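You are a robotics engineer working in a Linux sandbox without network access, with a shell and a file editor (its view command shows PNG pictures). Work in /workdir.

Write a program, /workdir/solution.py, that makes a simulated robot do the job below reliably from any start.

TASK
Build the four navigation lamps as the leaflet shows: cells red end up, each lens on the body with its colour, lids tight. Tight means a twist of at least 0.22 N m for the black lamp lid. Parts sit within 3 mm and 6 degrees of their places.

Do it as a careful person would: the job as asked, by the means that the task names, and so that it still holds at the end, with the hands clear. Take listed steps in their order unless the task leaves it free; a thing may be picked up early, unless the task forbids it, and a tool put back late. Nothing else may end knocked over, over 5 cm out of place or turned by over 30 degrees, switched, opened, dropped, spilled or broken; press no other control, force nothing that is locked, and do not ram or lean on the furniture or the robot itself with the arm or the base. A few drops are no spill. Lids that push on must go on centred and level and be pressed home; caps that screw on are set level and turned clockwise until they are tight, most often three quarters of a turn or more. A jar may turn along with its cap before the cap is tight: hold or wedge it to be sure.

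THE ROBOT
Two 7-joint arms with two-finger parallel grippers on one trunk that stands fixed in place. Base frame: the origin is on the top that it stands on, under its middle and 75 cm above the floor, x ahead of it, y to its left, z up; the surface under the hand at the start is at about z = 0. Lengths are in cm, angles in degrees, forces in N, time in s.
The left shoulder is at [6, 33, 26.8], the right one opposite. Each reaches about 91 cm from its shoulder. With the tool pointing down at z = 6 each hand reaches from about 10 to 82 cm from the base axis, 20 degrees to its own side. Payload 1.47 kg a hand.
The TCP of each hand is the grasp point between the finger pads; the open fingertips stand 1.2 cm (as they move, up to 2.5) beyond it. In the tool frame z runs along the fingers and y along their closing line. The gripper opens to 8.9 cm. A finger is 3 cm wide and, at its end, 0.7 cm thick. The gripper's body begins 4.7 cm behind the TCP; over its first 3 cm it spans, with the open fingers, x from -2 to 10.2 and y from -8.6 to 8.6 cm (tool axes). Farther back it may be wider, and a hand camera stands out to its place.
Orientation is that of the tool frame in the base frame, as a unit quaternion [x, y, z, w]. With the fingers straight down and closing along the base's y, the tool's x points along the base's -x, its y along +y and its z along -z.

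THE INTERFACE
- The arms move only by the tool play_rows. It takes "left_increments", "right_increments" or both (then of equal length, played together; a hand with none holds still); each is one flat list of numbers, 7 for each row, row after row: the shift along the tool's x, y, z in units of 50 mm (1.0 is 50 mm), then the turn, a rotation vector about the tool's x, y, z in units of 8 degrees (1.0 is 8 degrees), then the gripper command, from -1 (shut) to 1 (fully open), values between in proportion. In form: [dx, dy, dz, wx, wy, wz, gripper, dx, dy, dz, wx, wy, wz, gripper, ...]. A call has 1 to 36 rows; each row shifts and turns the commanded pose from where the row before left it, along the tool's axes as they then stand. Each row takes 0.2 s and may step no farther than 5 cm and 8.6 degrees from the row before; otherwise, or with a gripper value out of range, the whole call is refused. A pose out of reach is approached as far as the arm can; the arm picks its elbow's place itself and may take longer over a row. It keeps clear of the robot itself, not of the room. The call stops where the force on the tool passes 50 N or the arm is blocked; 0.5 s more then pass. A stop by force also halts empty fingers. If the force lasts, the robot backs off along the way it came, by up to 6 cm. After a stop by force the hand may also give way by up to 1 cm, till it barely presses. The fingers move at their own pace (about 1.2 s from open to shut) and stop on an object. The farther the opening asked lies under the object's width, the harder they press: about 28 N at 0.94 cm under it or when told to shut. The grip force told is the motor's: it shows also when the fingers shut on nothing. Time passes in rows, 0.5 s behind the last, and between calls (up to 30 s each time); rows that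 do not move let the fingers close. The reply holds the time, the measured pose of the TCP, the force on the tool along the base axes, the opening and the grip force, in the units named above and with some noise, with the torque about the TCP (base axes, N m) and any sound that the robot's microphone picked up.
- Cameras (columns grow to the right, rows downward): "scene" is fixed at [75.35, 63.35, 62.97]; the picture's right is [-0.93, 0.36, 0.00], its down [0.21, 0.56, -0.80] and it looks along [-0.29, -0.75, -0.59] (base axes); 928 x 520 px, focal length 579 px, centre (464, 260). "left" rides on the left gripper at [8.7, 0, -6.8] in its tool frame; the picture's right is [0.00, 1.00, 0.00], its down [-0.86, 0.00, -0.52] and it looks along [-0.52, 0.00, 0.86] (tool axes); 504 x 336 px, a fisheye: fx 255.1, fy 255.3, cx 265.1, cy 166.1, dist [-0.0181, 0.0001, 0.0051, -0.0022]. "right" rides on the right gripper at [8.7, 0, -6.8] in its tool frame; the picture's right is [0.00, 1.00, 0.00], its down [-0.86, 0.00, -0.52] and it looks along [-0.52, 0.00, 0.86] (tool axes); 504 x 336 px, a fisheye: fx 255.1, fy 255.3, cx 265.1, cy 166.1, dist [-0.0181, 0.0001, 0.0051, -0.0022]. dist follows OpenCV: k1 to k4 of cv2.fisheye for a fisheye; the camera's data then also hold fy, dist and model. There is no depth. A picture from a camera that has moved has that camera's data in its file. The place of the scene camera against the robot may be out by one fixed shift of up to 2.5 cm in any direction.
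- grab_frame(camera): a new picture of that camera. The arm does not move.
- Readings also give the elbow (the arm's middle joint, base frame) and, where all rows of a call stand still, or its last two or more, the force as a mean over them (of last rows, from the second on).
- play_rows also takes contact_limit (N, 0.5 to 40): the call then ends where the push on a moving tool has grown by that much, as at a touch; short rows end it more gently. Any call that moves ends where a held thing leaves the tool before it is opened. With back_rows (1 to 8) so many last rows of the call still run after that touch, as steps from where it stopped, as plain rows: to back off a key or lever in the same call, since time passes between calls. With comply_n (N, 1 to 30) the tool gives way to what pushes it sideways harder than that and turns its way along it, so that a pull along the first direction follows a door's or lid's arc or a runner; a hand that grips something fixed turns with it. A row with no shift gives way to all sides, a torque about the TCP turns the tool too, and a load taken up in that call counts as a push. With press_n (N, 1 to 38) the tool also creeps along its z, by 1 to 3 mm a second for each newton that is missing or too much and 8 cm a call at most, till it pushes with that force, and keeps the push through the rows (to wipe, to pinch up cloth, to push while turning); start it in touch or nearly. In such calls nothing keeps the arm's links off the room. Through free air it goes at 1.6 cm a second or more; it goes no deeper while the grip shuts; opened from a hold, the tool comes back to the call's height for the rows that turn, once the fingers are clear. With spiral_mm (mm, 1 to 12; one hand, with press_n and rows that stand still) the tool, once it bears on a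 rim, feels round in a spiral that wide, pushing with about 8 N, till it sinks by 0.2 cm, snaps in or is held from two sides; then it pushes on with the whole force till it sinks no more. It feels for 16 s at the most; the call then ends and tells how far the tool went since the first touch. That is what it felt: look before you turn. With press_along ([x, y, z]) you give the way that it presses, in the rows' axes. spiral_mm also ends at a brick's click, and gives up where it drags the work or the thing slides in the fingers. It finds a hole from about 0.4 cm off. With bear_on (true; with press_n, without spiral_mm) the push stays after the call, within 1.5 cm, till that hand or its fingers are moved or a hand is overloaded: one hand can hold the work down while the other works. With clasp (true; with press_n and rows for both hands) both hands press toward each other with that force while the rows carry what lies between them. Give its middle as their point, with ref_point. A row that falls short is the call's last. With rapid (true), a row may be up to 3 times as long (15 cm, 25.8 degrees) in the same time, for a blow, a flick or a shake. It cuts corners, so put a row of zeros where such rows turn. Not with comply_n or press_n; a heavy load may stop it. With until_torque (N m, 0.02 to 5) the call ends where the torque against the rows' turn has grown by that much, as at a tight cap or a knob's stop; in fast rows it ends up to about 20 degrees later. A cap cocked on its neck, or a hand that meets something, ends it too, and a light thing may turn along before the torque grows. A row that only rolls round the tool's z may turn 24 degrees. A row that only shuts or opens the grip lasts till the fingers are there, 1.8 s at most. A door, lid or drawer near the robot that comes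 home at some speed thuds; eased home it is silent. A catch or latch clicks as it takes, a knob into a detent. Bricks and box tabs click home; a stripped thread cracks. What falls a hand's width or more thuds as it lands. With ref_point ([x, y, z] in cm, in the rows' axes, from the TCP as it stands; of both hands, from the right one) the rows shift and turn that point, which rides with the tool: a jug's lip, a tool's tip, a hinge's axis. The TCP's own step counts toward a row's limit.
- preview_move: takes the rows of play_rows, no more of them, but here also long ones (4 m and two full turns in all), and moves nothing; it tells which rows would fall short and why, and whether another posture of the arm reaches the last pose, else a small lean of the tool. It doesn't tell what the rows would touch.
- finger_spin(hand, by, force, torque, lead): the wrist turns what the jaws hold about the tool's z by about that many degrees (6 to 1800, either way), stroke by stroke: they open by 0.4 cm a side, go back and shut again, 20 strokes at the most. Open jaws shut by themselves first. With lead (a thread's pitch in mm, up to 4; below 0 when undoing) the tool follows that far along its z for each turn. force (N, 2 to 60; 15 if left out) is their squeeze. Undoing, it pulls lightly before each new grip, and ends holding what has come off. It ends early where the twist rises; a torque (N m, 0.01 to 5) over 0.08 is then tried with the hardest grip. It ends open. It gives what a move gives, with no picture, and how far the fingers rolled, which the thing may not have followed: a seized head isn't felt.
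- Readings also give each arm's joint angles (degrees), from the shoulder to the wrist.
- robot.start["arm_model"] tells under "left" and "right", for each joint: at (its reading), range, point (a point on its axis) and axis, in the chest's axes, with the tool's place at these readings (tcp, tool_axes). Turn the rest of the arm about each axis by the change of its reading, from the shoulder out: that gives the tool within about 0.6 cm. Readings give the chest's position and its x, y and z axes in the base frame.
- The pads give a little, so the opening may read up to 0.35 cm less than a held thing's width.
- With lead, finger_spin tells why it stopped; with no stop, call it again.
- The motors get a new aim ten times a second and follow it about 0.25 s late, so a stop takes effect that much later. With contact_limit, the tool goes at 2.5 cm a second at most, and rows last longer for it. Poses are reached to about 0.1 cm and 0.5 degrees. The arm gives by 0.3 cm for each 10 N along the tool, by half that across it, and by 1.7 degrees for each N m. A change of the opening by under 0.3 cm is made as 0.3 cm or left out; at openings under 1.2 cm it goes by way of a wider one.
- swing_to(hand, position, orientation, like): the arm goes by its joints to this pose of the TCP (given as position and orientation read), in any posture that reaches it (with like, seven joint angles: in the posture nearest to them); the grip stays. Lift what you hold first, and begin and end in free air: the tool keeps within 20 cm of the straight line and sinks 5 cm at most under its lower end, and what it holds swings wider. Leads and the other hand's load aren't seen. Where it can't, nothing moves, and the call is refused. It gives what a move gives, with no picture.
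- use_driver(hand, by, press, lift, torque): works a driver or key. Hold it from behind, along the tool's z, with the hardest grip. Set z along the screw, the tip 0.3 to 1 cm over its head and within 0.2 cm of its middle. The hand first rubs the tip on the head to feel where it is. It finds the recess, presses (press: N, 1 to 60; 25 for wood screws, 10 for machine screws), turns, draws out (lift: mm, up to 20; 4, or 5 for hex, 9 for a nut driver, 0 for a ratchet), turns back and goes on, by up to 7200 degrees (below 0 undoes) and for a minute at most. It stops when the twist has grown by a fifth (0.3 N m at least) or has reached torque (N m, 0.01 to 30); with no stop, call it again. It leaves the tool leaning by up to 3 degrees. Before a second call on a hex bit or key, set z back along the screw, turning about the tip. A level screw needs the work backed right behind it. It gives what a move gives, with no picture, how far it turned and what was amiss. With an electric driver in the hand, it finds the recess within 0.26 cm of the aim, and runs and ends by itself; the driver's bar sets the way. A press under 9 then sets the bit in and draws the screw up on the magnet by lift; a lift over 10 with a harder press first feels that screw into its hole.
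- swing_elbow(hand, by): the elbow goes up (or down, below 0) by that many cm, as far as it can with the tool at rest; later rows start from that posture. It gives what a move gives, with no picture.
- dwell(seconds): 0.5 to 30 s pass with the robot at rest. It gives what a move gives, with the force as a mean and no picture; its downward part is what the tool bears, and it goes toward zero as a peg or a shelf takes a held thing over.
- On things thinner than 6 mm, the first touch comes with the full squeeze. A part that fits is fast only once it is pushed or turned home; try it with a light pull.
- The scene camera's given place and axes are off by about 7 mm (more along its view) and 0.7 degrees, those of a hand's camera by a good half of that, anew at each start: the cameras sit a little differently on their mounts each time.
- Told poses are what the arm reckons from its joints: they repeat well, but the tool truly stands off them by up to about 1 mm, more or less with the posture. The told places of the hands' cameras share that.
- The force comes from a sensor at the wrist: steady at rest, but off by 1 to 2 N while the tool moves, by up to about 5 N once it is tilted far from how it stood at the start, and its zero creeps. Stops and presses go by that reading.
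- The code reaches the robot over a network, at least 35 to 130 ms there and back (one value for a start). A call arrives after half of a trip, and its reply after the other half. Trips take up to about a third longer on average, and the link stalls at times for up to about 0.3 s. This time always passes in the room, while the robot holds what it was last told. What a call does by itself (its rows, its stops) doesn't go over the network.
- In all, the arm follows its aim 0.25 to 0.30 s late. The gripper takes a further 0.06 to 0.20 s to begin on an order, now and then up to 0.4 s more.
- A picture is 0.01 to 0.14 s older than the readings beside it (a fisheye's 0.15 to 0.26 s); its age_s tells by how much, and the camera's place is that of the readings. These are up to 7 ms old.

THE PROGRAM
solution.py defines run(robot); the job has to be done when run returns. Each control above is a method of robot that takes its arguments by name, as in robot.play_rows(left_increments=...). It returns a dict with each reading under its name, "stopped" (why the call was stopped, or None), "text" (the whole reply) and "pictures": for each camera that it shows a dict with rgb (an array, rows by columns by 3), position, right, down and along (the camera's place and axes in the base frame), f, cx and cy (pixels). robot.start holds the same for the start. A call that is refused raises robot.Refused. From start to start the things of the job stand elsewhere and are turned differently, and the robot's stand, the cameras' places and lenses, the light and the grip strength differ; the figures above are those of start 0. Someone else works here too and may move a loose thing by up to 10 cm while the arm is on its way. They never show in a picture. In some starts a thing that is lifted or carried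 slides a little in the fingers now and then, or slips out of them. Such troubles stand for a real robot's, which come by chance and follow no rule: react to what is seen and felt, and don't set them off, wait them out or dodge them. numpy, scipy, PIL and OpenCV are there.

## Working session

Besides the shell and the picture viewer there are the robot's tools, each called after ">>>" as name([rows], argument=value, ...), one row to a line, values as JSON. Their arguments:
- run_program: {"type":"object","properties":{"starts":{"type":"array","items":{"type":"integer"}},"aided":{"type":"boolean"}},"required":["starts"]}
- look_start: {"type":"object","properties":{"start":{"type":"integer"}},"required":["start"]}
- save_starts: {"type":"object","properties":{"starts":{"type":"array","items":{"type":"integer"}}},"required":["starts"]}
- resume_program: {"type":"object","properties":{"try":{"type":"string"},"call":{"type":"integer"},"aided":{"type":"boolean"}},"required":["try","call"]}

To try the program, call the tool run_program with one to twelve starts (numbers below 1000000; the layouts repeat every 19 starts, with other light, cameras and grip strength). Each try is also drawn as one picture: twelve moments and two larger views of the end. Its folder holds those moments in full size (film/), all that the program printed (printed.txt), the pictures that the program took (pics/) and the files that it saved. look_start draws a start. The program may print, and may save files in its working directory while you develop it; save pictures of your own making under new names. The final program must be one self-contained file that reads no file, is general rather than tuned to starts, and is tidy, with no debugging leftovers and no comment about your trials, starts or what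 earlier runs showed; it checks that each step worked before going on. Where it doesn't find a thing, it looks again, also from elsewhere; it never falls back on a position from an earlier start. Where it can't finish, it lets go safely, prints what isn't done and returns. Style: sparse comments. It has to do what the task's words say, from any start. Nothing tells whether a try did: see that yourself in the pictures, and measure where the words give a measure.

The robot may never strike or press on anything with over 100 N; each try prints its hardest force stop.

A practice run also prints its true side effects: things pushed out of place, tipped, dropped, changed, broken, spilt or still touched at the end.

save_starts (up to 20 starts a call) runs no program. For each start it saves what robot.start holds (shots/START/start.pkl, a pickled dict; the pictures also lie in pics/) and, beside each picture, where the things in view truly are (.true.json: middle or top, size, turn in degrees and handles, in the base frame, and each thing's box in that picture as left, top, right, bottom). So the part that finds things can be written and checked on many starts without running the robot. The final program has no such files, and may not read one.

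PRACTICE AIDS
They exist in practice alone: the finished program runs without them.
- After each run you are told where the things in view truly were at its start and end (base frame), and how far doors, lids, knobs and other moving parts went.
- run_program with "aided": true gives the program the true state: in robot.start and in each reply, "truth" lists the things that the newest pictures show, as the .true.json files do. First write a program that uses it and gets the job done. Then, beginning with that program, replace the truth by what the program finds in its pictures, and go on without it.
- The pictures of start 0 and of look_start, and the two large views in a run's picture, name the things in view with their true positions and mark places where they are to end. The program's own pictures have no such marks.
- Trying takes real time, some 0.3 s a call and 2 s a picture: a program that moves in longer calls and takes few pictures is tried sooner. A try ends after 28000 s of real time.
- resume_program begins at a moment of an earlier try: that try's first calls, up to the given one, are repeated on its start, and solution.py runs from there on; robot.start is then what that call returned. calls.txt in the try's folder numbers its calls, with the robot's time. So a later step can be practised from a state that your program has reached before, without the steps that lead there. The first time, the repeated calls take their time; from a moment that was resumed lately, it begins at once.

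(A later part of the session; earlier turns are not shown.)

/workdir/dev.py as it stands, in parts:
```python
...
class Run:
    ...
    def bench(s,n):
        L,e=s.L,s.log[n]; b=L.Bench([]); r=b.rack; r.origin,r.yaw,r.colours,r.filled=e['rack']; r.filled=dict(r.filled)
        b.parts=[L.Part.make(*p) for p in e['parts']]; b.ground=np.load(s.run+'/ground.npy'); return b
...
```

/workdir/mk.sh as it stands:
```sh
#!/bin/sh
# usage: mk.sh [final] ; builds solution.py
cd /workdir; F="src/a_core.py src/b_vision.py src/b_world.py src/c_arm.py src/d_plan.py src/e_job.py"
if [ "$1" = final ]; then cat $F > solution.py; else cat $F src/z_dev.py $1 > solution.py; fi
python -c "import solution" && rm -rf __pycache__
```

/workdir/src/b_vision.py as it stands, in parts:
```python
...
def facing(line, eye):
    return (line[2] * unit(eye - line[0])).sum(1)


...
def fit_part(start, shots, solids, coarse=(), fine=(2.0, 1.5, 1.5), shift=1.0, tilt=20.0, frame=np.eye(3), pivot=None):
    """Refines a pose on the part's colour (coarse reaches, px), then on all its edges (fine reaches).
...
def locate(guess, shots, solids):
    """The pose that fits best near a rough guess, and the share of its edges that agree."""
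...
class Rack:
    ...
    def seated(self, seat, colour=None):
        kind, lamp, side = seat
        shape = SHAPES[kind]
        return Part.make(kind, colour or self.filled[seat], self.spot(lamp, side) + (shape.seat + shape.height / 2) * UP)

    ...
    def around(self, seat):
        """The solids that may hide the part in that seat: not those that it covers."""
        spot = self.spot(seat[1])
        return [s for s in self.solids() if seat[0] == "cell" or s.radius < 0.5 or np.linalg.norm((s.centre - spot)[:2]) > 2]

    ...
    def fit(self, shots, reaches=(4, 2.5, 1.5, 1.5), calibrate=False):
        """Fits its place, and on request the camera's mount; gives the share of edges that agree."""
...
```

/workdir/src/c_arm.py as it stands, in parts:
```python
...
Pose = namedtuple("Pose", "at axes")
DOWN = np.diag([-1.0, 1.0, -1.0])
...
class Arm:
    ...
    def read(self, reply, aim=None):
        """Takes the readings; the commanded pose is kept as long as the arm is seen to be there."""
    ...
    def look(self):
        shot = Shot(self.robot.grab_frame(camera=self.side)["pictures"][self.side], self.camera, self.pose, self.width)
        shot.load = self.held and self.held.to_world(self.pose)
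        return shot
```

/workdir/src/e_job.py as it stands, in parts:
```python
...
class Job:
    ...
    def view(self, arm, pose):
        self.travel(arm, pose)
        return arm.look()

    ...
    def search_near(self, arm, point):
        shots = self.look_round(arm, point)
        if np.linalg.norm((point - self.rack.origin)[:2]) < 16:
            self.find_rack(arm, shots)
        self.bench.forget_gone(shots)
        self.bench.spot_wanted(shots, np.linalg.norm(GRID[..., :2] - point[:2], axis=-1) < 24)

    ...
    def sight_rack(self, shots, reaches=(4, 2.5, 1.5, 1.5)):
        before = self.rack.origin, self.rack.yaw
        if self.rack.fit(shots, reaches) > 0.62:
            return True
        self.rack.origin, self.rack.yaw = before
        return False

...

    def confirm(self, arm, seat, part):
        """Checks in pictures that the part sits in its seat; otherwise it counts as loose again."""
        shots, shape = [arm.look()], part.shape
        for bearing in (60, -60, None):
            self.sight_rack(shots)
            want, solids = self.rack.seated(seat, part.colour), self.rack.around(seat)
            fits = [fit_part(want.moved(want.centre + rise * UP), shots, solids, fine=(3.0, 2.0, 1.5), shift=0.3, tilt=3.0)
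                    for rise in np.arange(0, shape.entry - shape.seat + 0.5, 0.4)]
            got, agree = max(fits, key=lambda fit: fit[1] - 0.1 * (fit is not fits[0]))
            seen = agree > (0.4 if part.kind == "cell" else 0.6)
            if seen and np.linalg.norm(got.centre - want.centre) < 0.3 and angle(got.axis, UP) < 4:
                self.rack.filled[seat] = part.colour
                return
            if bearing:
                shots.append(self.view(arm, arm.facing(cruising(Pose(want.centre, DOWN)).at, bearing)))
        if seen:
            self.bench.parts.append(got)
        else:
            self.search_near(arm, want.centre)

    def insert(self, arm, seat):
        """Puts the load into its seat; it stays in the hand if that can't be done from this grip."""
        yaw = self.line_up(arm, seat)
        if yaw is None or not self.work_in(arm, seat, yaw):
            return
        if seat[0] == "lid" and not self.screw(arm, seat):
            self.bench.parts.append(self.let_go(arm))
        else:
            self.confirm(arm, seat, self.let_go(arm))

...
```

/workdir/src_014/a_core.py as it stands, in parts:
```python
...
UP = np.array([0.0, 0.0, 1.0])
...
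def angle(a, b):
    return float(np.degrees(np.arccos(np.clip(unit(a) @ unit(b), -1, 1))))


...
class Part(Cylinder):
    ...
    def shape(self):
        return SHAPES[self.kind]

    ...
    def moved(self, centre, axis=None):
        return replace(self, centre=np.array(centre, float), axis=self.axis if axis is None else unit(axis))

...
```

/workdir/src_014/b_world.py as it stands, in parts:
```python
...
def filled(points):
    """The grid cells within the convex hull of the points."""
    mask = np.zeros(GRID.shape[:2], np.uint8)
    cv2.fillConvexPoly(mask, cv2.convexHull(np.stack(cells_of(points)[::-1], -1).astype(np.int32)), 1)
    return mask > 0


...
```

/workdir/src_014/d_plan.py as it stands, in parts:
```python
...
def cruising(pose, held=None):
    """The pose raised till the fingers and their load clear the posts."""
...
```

```bash
cd /workdir && python - <<'E'
p='src/e_job.py'; s=open(p).read()
def sub(a,b,new):
    global s
    i=s.index(a); j=s.index(b,i) if b else len(s); s=s[:i]+new+s[j:]
sub('    def confirm','    def insert','''    def confirm(self, arm, seat, part):
        """Checks in pictures that the part sits in its seat; otherwise it counts as loose again."""
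        shots, reaches = [arm.look()], (3.0, 2.0, 1.5)
        coarse, fine, least = (reaches, (), 0.3) if part.kind == "cell" else ((), reaches, 0.6)
        for bearing in (70, -70, None):
            self.sight_rack(shots)
            want, solids = self.rack.seated(seat, part.colour), self.rack.around(seat)
            got, agree = fit_part(want, shots, solids, coarse, fine, (0.05, 0.05, 0.2), 2.0)
            if bearing is None and agree < least:
                rises = np.arange(0, part.shape.entry - part.shape.seat + 0.5, 0.8)
                got, agree = max((locate(want.moved(want.centre + rise * UP), shots, solids) for rise in rises),
                                 key=lambda fit: fit[1])
            if agree >= least and np.linalg.norm(got.centre - want.centre) < 0.25 and angle(got.axis, UP) < 4:
                self.rack.filled[seat] = part.colour
                return
            if bearing:
                shots.append(self.view(arm, arm.facing(cruising(Pose(want.centre, DOWN)).at, bearing)))
        if agree > 0.45:
            self.bench.parts.append(got)
        else:
            self.search_near(arm, want.centre)

''')
open(p,'w').write(s)
E
./mk.sh && echo ok
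```

```text
ok
```

>>> run_program(starts=[3,4,5,6,7,8,9,10,11,12,13,16], aided=true)

```text
start 3: the program ran to its end; ended at 833 s after 480 calls; force stops 0; side effects: none; picture: runs/017_start3/film.png
truly, at the start (base frame, cm): lamp rack middle [52.8, -1.8, 5.5], turned 88.0 degrees; blue cell middle [55.0, -36.5, 3.4], turned 90.0 degrees; blue cell middle [55.0, -31.5, 3.4], turned 90.0 degrees; blue cell middle [55.0, -26.5, 3.4], turned 90.0 degrees; blue cell middle [55.0, -21.5, 3.4], turned 90.0 degrees; blue cell middle [50.0, -36.5, 3.4], turned 90.0 degrees; blue cell middle [50.0, -31.5, 3.4], turned 90.0 degrees; blue cell middle [50.0, -26.5, 3.4], turned 90.0 degrees; blue cell middle [50.0, -21.5, 3.4], turned 90.0 degrees; white led ring middle [44.2, -34.0, 1.6], turned 90.0 degrees; white led ring middle [43.4, -19.5, 1.6], turned 73.0 degrees; white led ring middle [28.9, -36.4, 0.7], turned -84.0 degrees; white led ring middle [33.6, -20.6, 1.3], turned 65.0 degrees; yellow lens middle [46.5, 25.0, 3.2], turned 90.0 degrees; white lens middle [38.0, 16.2, 3.2], turned 90.0 degrees; red lens middle [25.3, 25.5, 2.3], turned -120.0 degrees
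truly, at the end (base frame, cm): lamp rack middle [52.7, -1.7, 5.5], turned 88.0 degrees; yellow lens middle [47.1, -7.5, 7.5], turned 61.0 degrees; white lens middle [47.4, 4.5, 7.5], turned 75.0 degrees; red lens middle [57.1, -7.8, 7.5], turned -163.0 degrees; green lens middle [57.5, 4.2, 7.5], turned 75.0 degrees; black lamp lid middle [57.4, 4.1, 10.7], turned 168.0 degrees; black lamp lid middle [47.4, 4.4, 10.7], turned 155.0 degrees; black lamp lid middle [57.0, -7.9, 10.7], turned 169.0 degrees; black lamp lid middle [47.0, -7.6, 10.7], turned 167.0 degrees; cell board middle [47.5, -29.0, 1.3], turned 90.0 degrees; used spark plug middle [37.6, 64.5, 4.5], turned 0.0 degrees; used spark plug middle [34.0, 64.5, 4.5], turned 0.0 degrees; lens board middle [47.5, 25.0, 0.5], turned 90.0 degrees; spark plug block middle [37.6, 64.5, 1.5], turned 0.0 degrees; plug tester hood middle [13.2, 75.0, 12.7], turned to -0.0 degrees (shut 0.0, open 100.0); spark plug tester test key middle [21.6, 77.2, 5.0], slid to -0.0 (shut 0.0, open 0.2)
truly, parts that move: plug tester hood turns from 0 (shut) to 100 (open) degrees: -0 at the start, -0 to -0 on the way, -0 at the end; spark plug tester test key slides from 0 (shut) to 2 (open) mm: -0 at the start, -0 to -0 on the way, -0 at the end
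All four lamps are built.
filled 20 {'take': 20, 'search_near': 0, 'search_all': 0, 'find_rack': 0, 'mark_obstacle': 0, 'set_down': 0, 'push_home': 20} slid 0 left 0 swings 7 cpu 19

start 4: the program ran to its end; ended at 879 s after 506 calls; force stops 0; side effects: none; picture: runs/017_start4/film.png
truly, at the start (base frame, cm): lamp rack middle [56.7, -2.5, 5.5], turned 88.0 degrees; blue cell middle [69.6, -33.0, 2.5], turned 88.0 degrees; blue cell middle [70.6, -28.2, 2.5], turned 76.0 degrees; blue cell middle [66.5, -24.4, 2.5], turned -45.0 degrees; blue cell middle [59.5, -21.9, 3.4], turned 90.0 degrees; blue cell middle [54.5, -36.8, 3.4], turned 90.0 degrees; blue cell middle [54.5, -31.8, 3.4], turned 90.0 degrees; blue cell middle [54.5, -26.8, 3.4], turned 90.0 degrees; blue cell middle [54.5, -21.8, 3.4], turned 90.0 degrees; white led ring middle [48.7, -34.3, 1.6], turned 90.0 degrees; white led ring middle [49.5, -21.1, 1.6], turned 99.0 degrees; white led ring middle [30.8, -28.3, 0.7], turned 57.0 degrees; white led ring middle [42.0, -21.2, 1.6], turned 17.0 degrees; yellow lens middle [51.0, 24.7, 3.2], turned 90.0 degrees; white lens middle [42.5, 15.9, 3.2], turned 90.0 degrees; red lens middle [42.5, 24.7, 3.2], turned 90.0 degrees
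truly, at the end (base frame, cm): lamp rack middle [56.6, -2.5, 5.5], turned 88.0 degrees; yellow lens middle [50.9, -8.2, 7.5], turned 60.0 degrees; white lens middle [51.3, 3.7, 7.5], turned 90.0 degrees; red lens middle [60.9, -8.6, 7.5], turned 60.0 degrees; green lens middle [61.3, 3.3, 7.5], turned 75.0 degrees; black lamp lid middle [61.3, 3.3, 10.7], turned 162.0 degrees; black lamp lid middle [50.9, -8.3, 10.7], turned 147.0 degrees; black lamp lid middle [60.9, -8.7, 10.7], turned -98.0 degrees; black lamp lid middle [51.3, 3.7, 10.7], turned 179.0 degrees; cell board middle [52.0, -29.3, 1.3], turned 90.0 degrees; spark plug block middle [42.6, 64.5, 1.5], turned 0.0 degrees; lens board middle [52.0, 24.7, 0.5], turned 90.0 degrees; plug tester hood middle [18.2, 75.0, 12.7], turned to -0.0 degrees (shut 0.0, open 100.0); spark plug tester test key middle [26.6, 77.2, 5.0], slid to -0.0 (shut 0.0, open 0.2); spark plug tester middle [20.5, 75.0, 6.8], turned 90.0 degrees
truly, parts that move: plug tester hood turns from 0 (shut) to 100 (open) degrees: -0 at the start, -0 to -0 on the way, -0 at the end; spark plug tester test key slides from 0 (shut) to 2 (open) mm: -0 at the start, -0 to -0 on the way, -0 at the end
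All four lamps are built.
filled 20 {'take': 21, 'search_near': 1, 'search_all': 0, 'find_rack': 0, 'mark_obstacle': 0, 'set_down': 0, 'push_home': 21} slid 0 left 0 swings 11 cpu 20

start 5: the program ran to its end; ended at 847 s after 493 calls; force stops 0; side effects: none; picture: runs/017_start5/film.png
truly, at the start (base frame, cm): lamp rack middle [57.6, 7.2, 5.5], turned -177.0 degrees; blue cell middle [69.7, -17.6, 2.5], turned -164.0 degrees; blue cell middle [60.0, -21.5, 3.4], turned 90.0 degrees; blue cell middle [66.6, -18.8, 2.5], turned -79.0 degrees; blue cell middle [60.0, -11.5, 3.4], turned 90.0 degrees; blue cell middle [55.0, -26.5, 3.4], turned 90.0 degrees; blue cell middle [55.0, -21.5, 3.4], turned 90.0 degrees; blue cell middle [55.0, -16.5, 3.4], turned 90.0 degrees; blue cell middle [55.0, -11.5, 3.4], turned 90.0 degrees; white led ring middle [49.2, -24.0, 1.6], turned 90.0 degrees; white led ring middle [49.2, -10.8, 1.6], turned 141.0 degrees; white led ring middle [42.7, -24.0, 1.6], turned 90.0 degrees; white led ring middle [33.8, -25.8, 0.7], turned 80.0 degrees; yellow lens middle [51.5, 35.0, 3.2], turned 90.0 degrees; white lens middle [40.1, 24.2, 3.2], turned 77.0 degrees; red lens middle [20.8, 35.5, 2.3], turned -58.0 degrees
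truly, at the end (base frame, cm): lamp rack middle [57.5, 7.2, 5.5], turned -177.0 degrees; yellow lens middle [63.8, 2.0, 7.5], turned 60.0 degrees; white lens middle [51.8, 1.4, 7.5], turned 61.0 degrees; red lens middle [63.3, 12.0, 7.5], turned -28.0 degrees; green lens middle [51.3, 11.3, 7.5], turned 75.0 degrees; black lamp lid middle [51.8, 1.4, 10.7], turned 141.0 degrees; black lamp lid middle [51.3, 11.3, 10.7], turned 159.0 degrees; black lamp lid middle [63.3, 12.0, 10.7], turned 171.0 degrees; black lamp lid middle [63.8, 2.0, 10.7], turned 166.0 degrees; lens board middle [52.5, 35.0, 0.5], turned 90.0 degrees; cell board middle [52.5, -19.0, 1.3], turned 90.0 degrees; used spark plug middle [39.0, 74.5, 4.5], turned 0.0 degrees; used spark plug middle [42.6, 74.5, 4.5], turned 0.0 degrees; spark plug block middle [42.6, 74.5, 1.5], turned 0.0 degrees; lamp leaflet middle [24.2, 7.1, 13.3], turned 89.0 degrees; trolling motor tiller middle [34.4, -81.3, 5.6], turned to -35.0 degrees (shut -35.0, open 35.0)
truly, parts that move: trolling motor tiller turns from -35 (shut) to 35 (open) degrees: -35 at the start, -35 to -35 on the way, -35 at the end
All four lamps are built.
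filled 20 {'take': 20, 'search_near': 0, 'search_all': 0, 'find_rack': 0, 'mark_obstacle': 0, 'set_down': 0, 'push_home': 24} slid 0 left 0 swings 4 cpu 20

start 6: the program ran to its end; ended at 910 s after 510 calls; force stops 0; side effects: none; picture: runs/017_start6/film.png
truly, at the start (base frame, cm): lamp rack middle [56.5, 3.2, 5.5], turned 92.0 degrees; blue cell middle [60.0, -31.5, 3.4], turned 90.0 degrees; blue cell middle [60.0, -26.5, 3.4], turned 90.0 degrees; blue cell middle [69.4, -21.8, 2.5], turned -153.0 degrees; blue cell middle [60.0, -16.5, 3.4], turned 90.0 degrees; blue cell middle [55.0, -31.5, 3.4], turned 90.0 degrees; blue cell middle [55.0, -26.5, 3.4], turned 90.0 degrees; blue cell middle [55.0, -21.5, 3.4], turned 90.0 degrees; blue cell middle [55.0, -16.5, 3.4], turned 90.0 degrees; white led ring middle [49.2, -29.0, 1.6], turned 90.0 degrees; white led ring middle [49.2, -19.0, 1.6], turned 90.0 degrees; white led ring middle [34.1, -30.9, 0.7], turned -3.0 degrees; white led ring middle [40.2, -12.8, 1.6], turned 85.0 degrees; yellow lens middle [51.5, 30.0, 3.2], turned 90.0 degrees; white lens middle [43.0, 21.2, 3.2], turned 90.0 degrees; red lens middle [43.0, 30.0, 3.2], turned 90.0 degrees
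truly, at the end (base frame, cm): lamp rack middle [56.5, 3.3, 5.5], turned 92.0 degrees; yellow lens middle [51.2, -2.9, 7.5], turned 60.0 degrees; white lens middle [50.8, 9.0, 7.5], turned 75.0 degrees; red lens middle [61.3, -2.5, 7.5], turned 60.0 degrees; green lens middle [60.8, 9.4, 7.5], turned 75.0 degrees; black lamp lid middle [60.8, 9.4, 10.7], turned 169.0 degrees; black lamp lid middle [50.8, 9.1, 10.7], turned 153.0 degrees; black lamp lid middle [51.2, -2.9, 10.7], turned 177.0 degrees; black lamp lid middle [61.2, -2.6, 10.7], turned 155.0 degrees; lens board middle [52.5, 30.0, 0.5], turned 90.0 degrees; cell board middle [52.5, -24.0, 1.3], turned 90.0 degrees; used spark plug middle [39.0, 69.5, 4.5], turned 0.0 degrees; used spark plug middle [42.6, 69.5, 4.5], turned 0.0 degrees; spark plug block middle [42.6, 69.5, 1.5], turned 0.0 degrees; lamp leaflet middle [26.1, -4.8, 13.3], turned 90.0 degrees; plug tester hood middle [18.2, 80.0, 12.7], turned to -0.0 degrees (shut 0.0, open 100.0)
truly, parts that move: plug tester hood turns from 0 (shut) to 100 (open) degrees: -0 at the start, -0 to -0 on the way, -0 at the end
All four lamps are built.
filled 20 {'take': 21, 'search_near': 0, 'search_all': 0, 'find_rack': 0, 'mark_obstacle': 0, 'set_down': 1, 'push_home': 21} slid 3 left 0 swings 7 cpu 21

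start 7: the program ran to its end; ended at 891 s after 526 calls; force stops 0; side effects: none; picture: runs/017_start7/film.png
truly, at the start (base frame, cm): lamp rack middle [57.2, -7.3, 5.5], turned 90.0 degrees; blue cell middle [60.0, -41.5, 3.4], turned 90.0 degrees; blue cell middle [60.0, -36.5, 3.4], turned 90.0 degrees; blue cell middle [60.0, -31.5, 3.4], turned 90.0 degrees; blue cell middle [60.0, -26.5, 3.4], turned 90.0 degrees; blue cell middle [55.0, -41.5, 3.4], turned 90.0 degrees; blue cell middle [55.0, -36.5, 3.4], turned 90.0 degrees; blue cell middle [55.0, -31.5, 3.4], turned 90.0 degrees; blue cell middle [58.1, -22.4, 3.4], turned 85.0 degrees; white led ring middle [49.2, -39.0, 1.6], turned 90.0 degrees; white led ring middle [49.2, -29.0, 1.6], turned 90.0 degrees; white led ring middle [42.7, -39.0, 1.6], turned 90.0 degrees; white led ring middle [38.4, -27.1, 1.2], turned -36.0 degrees; yellow lens middle [51.5, 20.0, 3.2], turned 90.0 degrees; white lens middle [40.3, 13.6, 3.2], turned 176.0 degrees; red lens middle [27.5, 28.5, 2.3], turned 53.0 degrees
truly, at the end (base frame, cm): lamp rack middle [57.2, -7.3, 5.5], turned 90.0 degrees; yellow lens middle [51.6, -13.3, 7.5], turned 60.0 degrees; white lens middle [51.7, -1.3, 7.5], turned 175.0 degrees; red lens middle [61.7, -13.3, 7.5], turned -7.0 degrees; green lens middle [61.8, -1.3, 7.5], turned 75.0 degrees; black lamp lid middle [61.7, -1.3, 10.7], turned -178.0 degrees; black lamp lid middle [51.7, -13.3, 10.7], turned 152.0 degrees; black lamp lid middle [51.7, -1.3, 10.7], turned 118.0 degrees; black lamp lid middle [61.7, -13.3, 10.7], turned 170.0 degrees; used spark plug middle [39.0, 59.5, 4.5], turned 0.0 degrees; used spark plug middle [42.6,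 59.5, 4.5], turned 0.0 degrees; spark plug block middle [42.6, 59.5, 1.5], turned 0.0 degrees; cell board middle [52.5, -34.0, 1.3], turned 90.0 degrees; lens board middle [52.5, 20.0, 0.5], turned 90.0 degrees; plug tester hood middle [18.2, 70.0, 12.7], turned to -0.0 degrees (shut 0.0, open 100.0); spark plug tester test key middle [26.6, 72.2, 5.0], slid to -0.0 (shut 0.0, open 0.2)
truly, parts that move: plug tester hood turns from 0 (shut) to 100 (open) degrees: -0 at the start, -0 to -0 on the way, -0 at the end; spark plug tester test key slides from 0 (shut) to 2 (open) mm: -0 at the start, -0 to -0 on the way, -0 at the end
All four lamps are built.
filled 20 {'take': 21, 'search_near': 0, 'search_all': 0, 'find_rack': 0, 'mark_obstacle': 0, 'set_down': 1, 'push_home': 25} slid 1 left 0 swings 9 cpu 21

start 8: the program ran to its end; ended at 989 s after 563 calls; force stops 0; side effects: none; picture: runs/017_start8/film.png
truly, at the start (base frame, cm): lamp rack middle [60.9, -1.8, 5.5], turned 87.0 degrees; blue cell middle [60.0, -36.5, 3.4], turned 90.0 degrees; blue cell middle [60.0, -31.5, 3.4], turned 90.0 degrees; blue cell middle [60.0, -26.5, 3.4], turned 90.0 degrees; blue cell middle [60.0, -21.5, 3.4], turned 90.0 degrees; blue cell middle [55.0, -36.5, 3.4], turned 90.0 degrees; blue cell middle [55.0, -31.5, 3.4], turned 90.0 degrees; blue cell middle [55.0, -26.5, 3.4], turned 90.0 degrees; blue cell middle [55.0, -21.5, 3.4], turned 90.0 degrees; white led ring middle [49.2, -34.0, 1.6], turned 90.0 degrees; white led ring middle [49.1, -22.2, 1.6], turned -139.0 degrees; white led ring middle [41.7, -17.5, 1.6], turned 29.0 degrees; white led ring middle [42.7, -24.0, 1.6], turned 90.0 degrees; yellow lens middle [51.5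, 25.0, 3.2], turned 90.0 degrees; white lens middle [38.9, 12.1, 2.8], turned -44.0 degrees; red lens middle [43.0, 25.0, 3.2], turned 90.0 degrees
truly, at the end (base frame, cm): lamp rack middle [60.9, -1.7, 5.5], turned 87.0 degrees; yellow lens middle [55.1, -7.4, 7.5], turned 60.0 degrees; white lens middle [55.8, 4.6, 7.5], turned -89.0 degrees; red lens middle [65.1, -7.9, 7.5], turned 60.0 degrees; green lens middle [65.8, 4.1, 7.5], turned 75.0 degrees; black lamp lid middle [65.7, 4.0, 10.7], turned 172.0 degrees; black lamp lid middle [55.1, -7.4, 10.7], turned 170.0 degrees; black lamp lid middle [55.7, 4.5, 10.7], turned 156.0 degrees; black lamp lid middle [65.1, -8.0, 10.7], turned 138.0 degrees; cell board middle [52.5, -29.0, 1.3], turned 90.0 degrees; spark plug block middle [42.6, 64.5, 1.5], turned 0.0 degrees; lens board middle [52.5, 25.0, 0.5], turned 90.0 degrees; plug tester hood middle [18.2, 75.0, 12.7], turned to -0.0 degrees (shut 0.0, open 100.0); spark plug tester middle [20.5, 75.0, 6.8], turned 90.0 degrees
truly, parts that move: plug tester hood turns from 0 (shut) to 100 (open) degrees: -0 at the start, -0 to -0 on the way, -0 at the end
All four lamps are built.
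filled 20 {'take': 24, 'search_near': 0, 'search_all': 0, 'find_rack': 0, 'mark_obstacle': 0, 'set_down': 4, 'push_home': 21} slid 1 left 0 swings 11 cpu 23

start 9: the program ran to its end; ended at 876 s after 497 calls; force stops 0; side effects: none; picture: runs/017_start9/film.png
truly, at the start (base frame, cm): lamp rack middle [54.5, -2.7, 5.5], turned 86.0 degrees; blue cell middle [70.7, -32.5, 2.5], turned -94.0 degrees; blue cell middle [60.0, -31.5, 3.4], turned 90.0 degrees; blue cell middle [60.0, -26.5, 3.4], turned 90.0 degrees; blue cell middle [60.0, -21.5, 3.4], turned 90.0 degrees; blue cell middle [55.0, -36.5, 3.4], turned 90.0 degrees; blue cell middle [55.0, -31.5, 3.4], turned 90.0 degrees; blue cell middle [55.0, -26.5, 3.4], turned 90.0 degrees; blue cell middle [49.6, -18.5, 3.4], turned 26.0 degrees; white led ring middle [49.2, -34.0, 1.6], turned 90.0 degrees; white led ring middle [49.2, -24.0, 1.6], turned 90.0 degrees; white led ring middle [38.8, -16.8, 1.3], turned -43.0 degrees; white led ring middle [33.8, -29.6, 0.7], turned -74.0 degrees; yellow lens middle [51.5, 25.0, 3.2], turned 90.0 degrees; white lens middle [40.2, 15.5, 3.2], turned 91.0 degrees; red lens middle [33.4, 26.2, 2.3], turned -27.0 degrees
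truly, at the end (base frame, cm): lamp rack middle [54.5, -2.7, 5.5], turned 86.0 degrees; yellow lens middle [48.5, -8.3, 7.5], turned 60.0 degrees; white lens middle [49.4, 3.7, 7.5], turned 91.0 degrees; red lens middle [58.6, -9.0, 7.5], turned -71.0 degrees; green lens middle [59.5, 3.0, 7.5], turned 75.0 degrees; black lamp lid middle [58.5, -9.0, 10.7], turned 156.0 degrees; black lamp lid middle [49.4, 3.7, 10.7], turned 154.0 degrees; black lamp lid middle [59.4, 3.0, 10.7], turned -166.0 degrees; black lamp lid middle [48.6, -8.3, 10.7], turned 179.0 degrees; used spark plug middle [39.0, 64.5, 4.5], turned 0.0 degrees; used spark plug middle [42.6, 64.5, 4.5], turned 0.0 degrees; cell board middle [52.5, -29.0, 1.3], turned 90.0 degrees; spark plug block middle [42.6, 64.5, 1.5], turned 0.0 degrees; lens board middle [52.5, 25.0, 0.5], turned 90.0 degrees; plug tester hood middle [18.2, 75.0, 12.7], turned to -0.0 degrees (shut 0.0, open 100.0); spark plug tester middle [20.5, 75.0, 6.8], turned 90.0 degrees
truly, parts that move: plug tester hood turns from 0 (shut) to 100 (open) degrees: -0 at the start, -0 to -0 on the way, -0 at the end
All four lamps are built.
filled 20 {'take': 21, 'search_near': 1, 'search_all': 0, 'find_rack': 0, 'mark_obstacle': 0, 'set_down': 0, 'push_home': 21} slid 0 left 0 swings 8 cpu 20

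start 10: the program ran to its end; ended at 938 s after 552 calls; force stops 0; side effects: none; picture: runs/017_start10/film.png
truly, at the start (base frame, cm): lamp rack middle [56.0, 7.5, 5.5], turned 90.0 degrees; blue cell middle [60.0, -26.5, 3.4], turned 90.0 degrees; blue cell middle [69.1, -20.7, 2.5], turned -170.0 degrees; blue cell middle [68.6, -16.0, 0.7], turned 88.0 degrees; blue cell middle [60.0, -11.5, 3.4], turned 90.0 degrees; blue cell middle [55.0, -26.5, 3.4], turned 90.0 degrees; blue cell middle [55.0, -21.5, 3.4], turned 90.0 degrees; blue cell middle [55.0, -16.5, 3.4], turned 90.0 degrees; blue cell middle [57.6, -7.8, 3.4], turned 33.0 degrees; white led ring middle [49.2, -24.0, 1.6], turned 90.0 degrees; white led ring middle [48.4, -12.3, 1.6], turned -175.0 degrees; white led ring middle [30.7, -24.2, 0.7], turned 114.0 degrees; white led ring middle [34.1, -18.0, 0.7], turned 89.0 degrees; yellow lens middle [51.5, 35.0, 3.2], turned 90.0 degrees; white lens middle [43.0, 26.2, 3.2], turned 90.0 degrees; red lens middle [43.0, 35.0, 3.2], turned 90.0 degrees
truly, at the end (base frame, cm): lamp rack middle [56.0, 7.5, 5.5], turned 90.0 degrees; yellow lens middle [50.5, 1.5, 7.5], turned 60.0 degrees; white lens middle [50.4, 13.5, 7.5], turned 75.0 degrees; red lens middle [60.5, 1.6, 7.5], turned 60.0 degrees; green lens middle [60.5, 13.6, 7.5], turned 160.0 degrees; black lamp lid middle [60.5, 1.5, 10.7], turned 148.0 degrees; black lamp lid middle [50.4, 13.5, 10.7], turned 144.0 degrees; black lamp lid middle [50.5, 1.5, 10.7], turned -124.0 degrees; black lamp lid middle [60.4, 13.5, 10.7], turned 175.0 degrees; lens board middle [52.5, 35.0, 0.5], turned 90.0 degrees; cell board middle [52.5, -19.0, 1.3], turned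 90.0 degrees; lamp leaflet middle [26.6, 7.8, 13.3], turned 90.0 degrees; trolling motor tiller middle [34.4, -81.3, 5.6], turned to -35.0 degrees (shut -35.0, open 35.0)
truly, parts that move: trolling motor tiller turns from -35 (shut) to 35 (open) degrees: -35 at the start, -35 to -35 on the way, -35 at the end
All four lamps are built.
filled 20 {'take': 24, 'search_near': 0, 'search_all': 0, 'find_rack': 0, 'mark_obstacle': 1, 'set_down': 3, 'push_home': 20} slid 2 left 0 swings 14 cpu 24

start 11: the program ran to its end; ended at 816 s after 486 calls; force stops 0; side effects: none; picture: runs/017_start11/film.png
truly, at the start (base frame, cm): lamp rack middle [50.5, 2.3, 5.5], turned 89.0 degrees; blue cell middle [64.1, -29.5, 2.5], turned 125.0 degrees; blue cell middle [55.0, -26.5, 3.4], turned 90.0 degrees; blue cell middle [55.0, -21.5, 3.4], turned 90.0 degrees; blue cell middle [55.0, -16.5, 3.4], turned 90.0 degrees; blue cell middle [50.0, -31.5, 3.4], turned 90.0 degrees; blue cell middle [50.0, -26.5, 3.4], turned 90.0 degrees; blue cell middle [50.0, -21.5, 3.4], turned 90.0 degrees; blue cell middle [50.0, -16.5, 3.4], turned 90.0 degrees; white led ring middle [44.2, -29.0, 1.6], turned 90.0 degrees; white led ring middle [44.2, -19.0, 1.6], turned 90.0 degrees; white led ring middle [29.9, -34.2, 0.7], turned -30.0 degrees; white led ring middle [26.4, -27.2, 0.7], turned 42.0 degrees; yellow lens middle [46.5, 30.0, 3.2], turned 90.0 degrees; white lens middle [33.2, 18.1, 2.8], turned 146.0 degrees; red lens middle [38.0, 30.0, 3.2], turned 90.0 degrees
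truly, at the end (base frame, cm): lamp rack middle [50.5, 2.3, 5.5], turned 89.0 degrees; yellow lens middle [44.9, -3.7, 7.5], turned 45.0 degrees; white lens middle [45.1, 8.4, 7.5], turned 102.0 degrees; red lens middle [54.9, -3.7, 7.5], turned 60.0 degrees; green lens middle [55.1, 8.3, 7.5], turned 74.0 degrees; black lamp lid middle [45.1, 8.4, 10.7], turned 170.0 degrees; black lamp lid middle [44.9, -3.6, 10.7], turned 142.0 degrees; black lamp lid middle [55.1, 8.3, 10.7], turned -177.0 degrees; black lamp lid middle [54.9, -3.7, 10.7], turned 166.0 degrees; lens board middle [47.5, 30.0, 0.5], turned 90.0 degrees; cell board middle [47.5, -24.0, 1.3], turned 90.0 degrees; used spark plug middle [37.6, 69.5, 4.5], turned 0.0 degrees; used spark plug middle [34.0, 69.5, 4.5], turned 0.0 degrees; spark plug block middle [37.6, 69.5, 1.5], turned 0.0 degrees
All four lamps are built.
filled 20 {'take': 20, 'search_near': 0, 'search_all': 0, 'find_rack': 0, 'mark_obstacle': 0, 'set_down': 0, 'push_home': 20} slid 0 left 0 swings 11 cpu 20

start 12: the program ran to its end; ended at 850 s after 495 calls; force stops 0; side effects: none; picture: runs/017_start12/film.png
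truly, at the start (base frame, cm): lamp rack middle [56.3, -7.6, 5.5], turned 88.0 degrees; blue cell middle [60.0, -41.5, 3.4], turned 90.0 degrees; blue cell middle [60.0, -36.5, 3.4], turned 90.0 degrees; blue cell middle [60.0, -31.5, 3.4], turned 90.0 degrees; blue cell middle [60.0, -26.5, 3.4], turned 90.0 degrees; blue cell middle [55.0, -41.5, 3.4], turned 90.0 degrees; blue cell middle [55.0, -36.5, 3.4], turned 90.0 degrees; blue cell middle [55.0, -31.5, 3.4], turned 90.0 degrees; blue cell middle [49.7, -22.3, 3.4], turned -153.0 degrees; white led ring middle [49.2, -39.0, 1.6], turned 90.0 degrees; white led ring middle [49.8, -27.1, 1.6], turned -170.0 degrees; white led ring middle [32.7, -36.5, 0.7], turned -70.0 degrees; white led ring middle [38.9, -22.7, 1.4], turned -41.0 degrees; yellow lens middle [51.5, 20.0, 3.2], turned 90.0 degrees; white lens middle [43.9, 10.5, 3.2], turned 17.0 degrees; red lens middle [43.0, 20.0, 3.2], turned 90.0 degrees
truly, at the end (base frame, cm): lamp rack middle [56.2, -7.6, 5.5], turned 88.0 degrees; yellow lens middle [50.5, -13.3, 7.5], turned 60.0 degrees; white lens middle [50.9, -1.3, 7.5], turned 18.0 degrees; red lens middle [60.5, -13.7, 7.5], turned 46.0 degrees; green lens middle [61.0, -1.8, 7.5], turned -162.0 degrees; black lamp lid middle [60.5, -13.8, 10.7], turned 145.0 degrees; black lamp lid middle [51.0, -1.4, 10.7], turned 177.0 degrees; black lamp lid middle [61.0, -1.8, 10.7], turned -104.0 degrees; black lamp lid middle [50.5, -13.4, 10.7], turned 164.0 degrees; used spark plug middle [39.0, 59.5, 4.5], turned 0.0 degrees; used spark plug middle [42.6, 59.5, 4.5], turned 0.0 degrees; spark plug block middle [42.6, 59.5, 1.5], turned 0.0 degrees; cell board middle [52.5, -34.0, 1.3],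 turned 90.0 degrees; lens board middle [52.5, 20.0, 0.5], turned 90.0 degrees; plug tester hood middle [18.2, 70.0, 12.7], turned to -0.0 degrees (shut 0.0, open 100.0); spark plug tester test key middle [26.6, 72.2, 5.0], slid to -0.0 (shut 0.0, open 0.2)
truly, parts that move: plug tester hood turns from 0 (shut) to 100 (open) degrees: -0 at the start, -0 to -0 on the way, -0 at the end; spark plug tester test key slides from 0 (shut) to 2 (open) mm: -0 at the start, -0 to -0 on the way, -0 at the end
All four lamps are built.
filled 20 {'take': 21, 'search_near': 0, 'search_all': 0, 'find_rack': 0, 'mark_obstacle': 0, 'set_down': 1, 'push_home': 20} slid 1 left 0 swings 3 cpu 20

start 13: the program ran to its end; ended at 1052 s after 619 calls; force stops 0; side effects: none; picture: runs/017_start13/film.png
truly, at the start (base frame, cm): lamp rack middle [51.7, -3.3, 5.5], turned 93.0 degrees; blue cell middle [55.0, -36.5, 3.4], turned 90.0 degrees; blue cell middle [64.1, -30.0, 0.7], turned 91.0 degrees; blue cell middle [55.0, -26.5, 3.4], turned 90.0 degrees; blue cell middle [55.0, -21.5, 3.4], turned 90.0 degrees; blue cell middle [50.0, -36.5, 3.4], turned 90.0 degrees; blue cell middle [50.0, -31.5, 3.4], turned 90.0 degrees; blue cell middle [50.0, -26.5, 3.4], turned 90.0 degrees; blue cell middle [50.0, -21.5, 3.4], turned 90.0 degrees; white led ring middle [44.2, -34.0, 1.6], turned 90.0 degrees; white led ring middle [45.2, -22.1, 1.6], turned -67.0 degrees; white led ring middle [27.1, -35.0, 0.7], turned 104.0 degrees; white led ring middle [37.6, -21.1, 1.6], turned -33.0 degrees; yellow lens middle [46.5, 25.0, 3.2], turned 90.0 degrees; white lens middle [38.0, 16.2, 3.2], turned 90.0 degrees; red lens middle [38.0, 25.0, 3.2],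 turned 90.0 degrees
truly, at the end (base frame, cm): lamp rack middle [51.6, -3.3, 5.5], turned 93.0 degrees; yellow lens middle [46.5, -9.6, 7.5], turned 60.0 degrees; white lens middle [45.8, 2.4, 7.5], turned 75.0 degrees; red lens middle [56.5, -9.0, 7.5], turned 60.0 degrees; green lens middle [55.8, 3.0, 7.5], turned 90.0 degrees; black lamp lid middle [46.5, -9.6, 10.7], turned 154.0 degrees; black lamp lid middle [45.8, 2.4, 10.7], turned 161.0 degrees; black lamp lid middle [55.8, 3.0, 10.7], turned 66.0 degrees; black lamp lid middle [56.5, -9.0, 10.7], turned 160.0 degrees; cell board middle [47.5, -29.0, 1.3], turned 90.0 degrees; lens board middle [47.5, 25.0, 0.5], turned 90.0 degrees; spark plug block middle [37.6, 64.5, 1.5], turned 0.0 degrees; plug tester hood middle [13.2, 75.0, 12.7], turned to -0.0 degrees (shut 0.0, open 100.0); spark plug tester test key middle [21.6, 77.2, 5.0], slid to -0.0 (shut 0.0, open 0.2)
truly, parts that move: plug tester hood turns from 0 (shut) to 100 (open) degrees: -0 at the start, -0 to -0 on the way, -0 at the end; spark plug tester test key slides from 0 (shut) to 2 (open) mm: -0 at the start, -0 to -0 on the way, -0 at the end
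All four lamps are built.
filled 20 {'take': 25, 'search_near': 1, 'search_all': 0, 'find_rack': 1, 'mark_obstacle': 0, 'set_down': 4, 'push_home': 20} slid 2 left 0 swings 19 cpu 27

start 16: the program ran to its end; ended at 844 s after 491 calls; force stops 0; side effects: none; picture: runs/017_start16/film.png
truly, at the start (base frame, cm): lamp rack middle [51.0, -13.0, 5.5], turned 88.0 degrees; blue cell middle [55.0, -46.5, 3.4], turned 90.0 degrees; blue cell middle [55.0, -41.5, 3.4], turned 90.0 degrees; blue cell middle [55.0, -36.5, 3.4], turned 90.0 degrees; blue cell middle [55.0, -31.5, 3.4], turned 90.0 degrees; blue cell middle [50.0, -46.5, 3.4], turned 90.0 degrees; blue cell middle [50.0, -41.5, 3.4], turned 90.0 degrees; blue cell middle [50.0, -36.5, 3.4], turned 90.0 degrees; blue cell middle [43.1, -27.6, 3.4], turned -139.0 degrees; white led ring middle [44.2, -44.0, 1.6], turned 90.0 degrees; white led ring middle [44.2, -34.0, 1.6], turned 90.0 degrees; white led ring middle [27.7, -41.1, 0.7], turned 54.0 degrees; white led ring middle [31.7, -31.3, 0.7], turned 82.0 degrees; yellow lens middle [46.5, 15.0, 3.2], turned 90.0 degrees; white lens middle [26.4, 21.6, 2.3], turned -108.0 degrees; red lens middle [38.0, 15.0, 3.2], turned 90.0 degrees
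truly, at the end (base frame, cm): lamp rack middle [51.0, -13.0, 5.5], turned 88.0 degrees; yellow lens middle [45.3, -18.9, 7.5], turned 60.0 degrees; white lens middle [45.8, -6.8, 7.5], turned -153.0 degrees; red lens middle [55.3, -19.2, 7.5], turned 48.0 degrees; green lens middle [55.8, -7.2, 7.5], turned 75.0 degrees; black lamp lid middle [45.3, -18.8, 10.7], turned 163.0 degrees; black lamp lid middle [55.7, -7.2, 10.7], turned -178.0 degrees; black lamp lid middle [55.3, -19.2, 10.7], turned 91.0 degrees; black lamp lid middle [45.7, -6.8, 10.7], turned 167.0 degrees; used spark plug middle [37.6, 54.5, 4.5], turned 0.0 degrees; used spark plug middle [34.0, 54.5, 4.5], turned 0.0 degrees; cell board middle [47.5, -39.0, 1.3], turned 90.0 degrees; spark plug block middle [37.6, 54.5, 1.5], turned 0.0 degrees; spark plug tester test key middle [21.6, 67.2, 5.0], slid to -0.0 (shut 0.0, open 0.2); plug tester hood middle [13.2, 65.0, 12.7], turned to -0.0 degrees (shut 0.0, open 100.0); lens board middle [47.5, 15.0, 0.5], turned 90.0 degrees
truly, parts that move: spark plug tester test key slides from 0 (shut) to 2 (open) mm: -0 at the start, -0 to -0 on the way, -0 at the end; plug tester hood turns from 0 (shut) to 100 (open) degrees: -0 at the start, -0 to -0 on the way, -0 at the end
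All four lamps are built.
filled 20 {'take': 20, 'search_near': 0, 'search_all': 0, 'find_rack': 0, 'mark_obstacle': 0, 'set_down': 0, 'push_home': 21} slid 2 left 0 swings 7 cpu 20
```

```bash
cd /workdir
cat > ev.py <<'E'
import sys,re
for run in sys.argv[1:]:
    L=open('runs/%s/notes.txt'%run).read().split('\n'); fill=''; pushes=0; out=[]
    for i,l in enumerate(L):
        t=l.strip()
        if t.startswith('>fill'): fill=t[7:-1]; pushes=0
        tag=None
        if t.startswith('<check_hold True'): tag='SLID '+L[i+1].strip()[16:200]
        elif t.startswith('>push_home'):
            pushes+=1
            if pushes>1: tag='push%d'%pushes
        elif re.match(r'>(search_near|search_all|find_rack|mark_obs|set_down|lose)',t): tag=t[:70]
        elif t.startswith(('REFUSED','preview','Traceback','<take False','<screw False','<work_in False')): tag=t[:90]
        elif 'left the tool' in t or 'hardest' in t or 'thud' in t or 'blocked' in t or 'crack' in t: tag=t[:50]+' .. '+t[t.find('J [')+30:][:140]
        if tag: out.append('%4d %-12s %s'%(i+1,fill,tag))
    print('==',run); print('\n'.join(out))
E
python ev.py 017_start{4,5,6,7,8,9} | cut -c1-250
```

```text
== 017_start4
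 441 (ring 0 0)   >lose (right ring[42.0, -21.14, 1.54]/[0.0, 0.0, 1.0])
 442 (ring 0 0)   >search_near (right [42.0, -21.14, 1.54])
 453 (ring 0 0)   <take False
 531 (ring 3 0)   push2
== 017_start5
 539 (ring 0 0)   push2
 548 (ring 0 0)   push3
 557 (ring 0 0)   push4
 566 (ring 0 0)   push5
== 017_start6
  81 (cell 2 1)   >set_down (right (cell 2 1))
 283 (cell 3 1)   SLID (cell[50.75, 10.04, 15.05]/[0.01, 0.001, 1.0] 0.46) best (cell[50.77, 10.04, 15.19]/[0.019, 0.012, 1.0] 0.80) n 6 held cell[-0.1, -0.04, 3.73]/[0.012, 0.015, -1.0] filled 4
 462 (ring 2 0)   push2
 784 (lid 0 0)    SLID (lid[61.31, -2.67, 13.38]/[-0.001, 0.006, 1.0] 0.57) best (lid[61.34, -2.8, 13.25]/[0.001, 0.019, 1.0] 0.80) n 21 held lid[-0.08, 0.07, 1.92]/[0.007, -0.002, -1.0] filled 16
 961 (lid 3 0)    SLID (lid[50.89, 9.07, 13.32]/[-0.005, 0.001, 1.0] 0.44) best (lid[50.94, 8.92, 13.2]/[-0.006, 0.02, 1.0] 0.72) n 21 held lid[-0.19, 0.05, 1.93]/[0.021, 0.002, -1.0] filled 19
== 017_start7
 295 (cell 3 -1)  SLID (cell[51.97, -2.47, 15.17]/[-0.003, -0.0, 1.0] 0.30) best (cell[51.97, -2.47, 15.3]/[-0.002, 0.014, 1.0] 0.78) n 6 held cell[0.01, 0.07, 3.78]/[0.015, -0.001, -1.0] filled 5
 434 (ring 2 0)   push2
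 483 (ring 0 0)   push2
 532 (ring 3 0)   push2
 764 (lid 0 0)    >set_down (left (lid 0 0))
 816 (lid 0 0)    push2
 945 (lid 1 0)    push2
== 017_start8
  81 (cell 2 1)   >set_down (right (cell 2 1))
 153 (cell 2 -1)  >set_down (right (cell 2 -1))
 797 (lid 0 0)    >set_down (left (lid 0 0))
1008 (lid 3 0)    >set_down (left (lid 3 0))
1041 (lid 3 0)    SLID (lid[55.88, 4.48, 13.25]/[-0.002, -0.001, 1.0] 0.25) best (lid[55.98, 4.27, 12.64]/[-0.002, 0.006, 1.0] 0.71) n 21 held lid[-0.19, 0.03, 2.41]/[0.009, 0.003, -1.0] filled 19
1060 (lid 3 0)    push2
== 017_start9
 420 (ring 2 0)   push2
 531 (ring 1 0)   >lose (right ring[38.79, -16.75, 1.3]/[-0.352, 0.139, 0.926])
 532 (ring 1 0)   >search_near (right [38.79, -16.75, 1.3])
 540 (ring 1 0)   <take False
```

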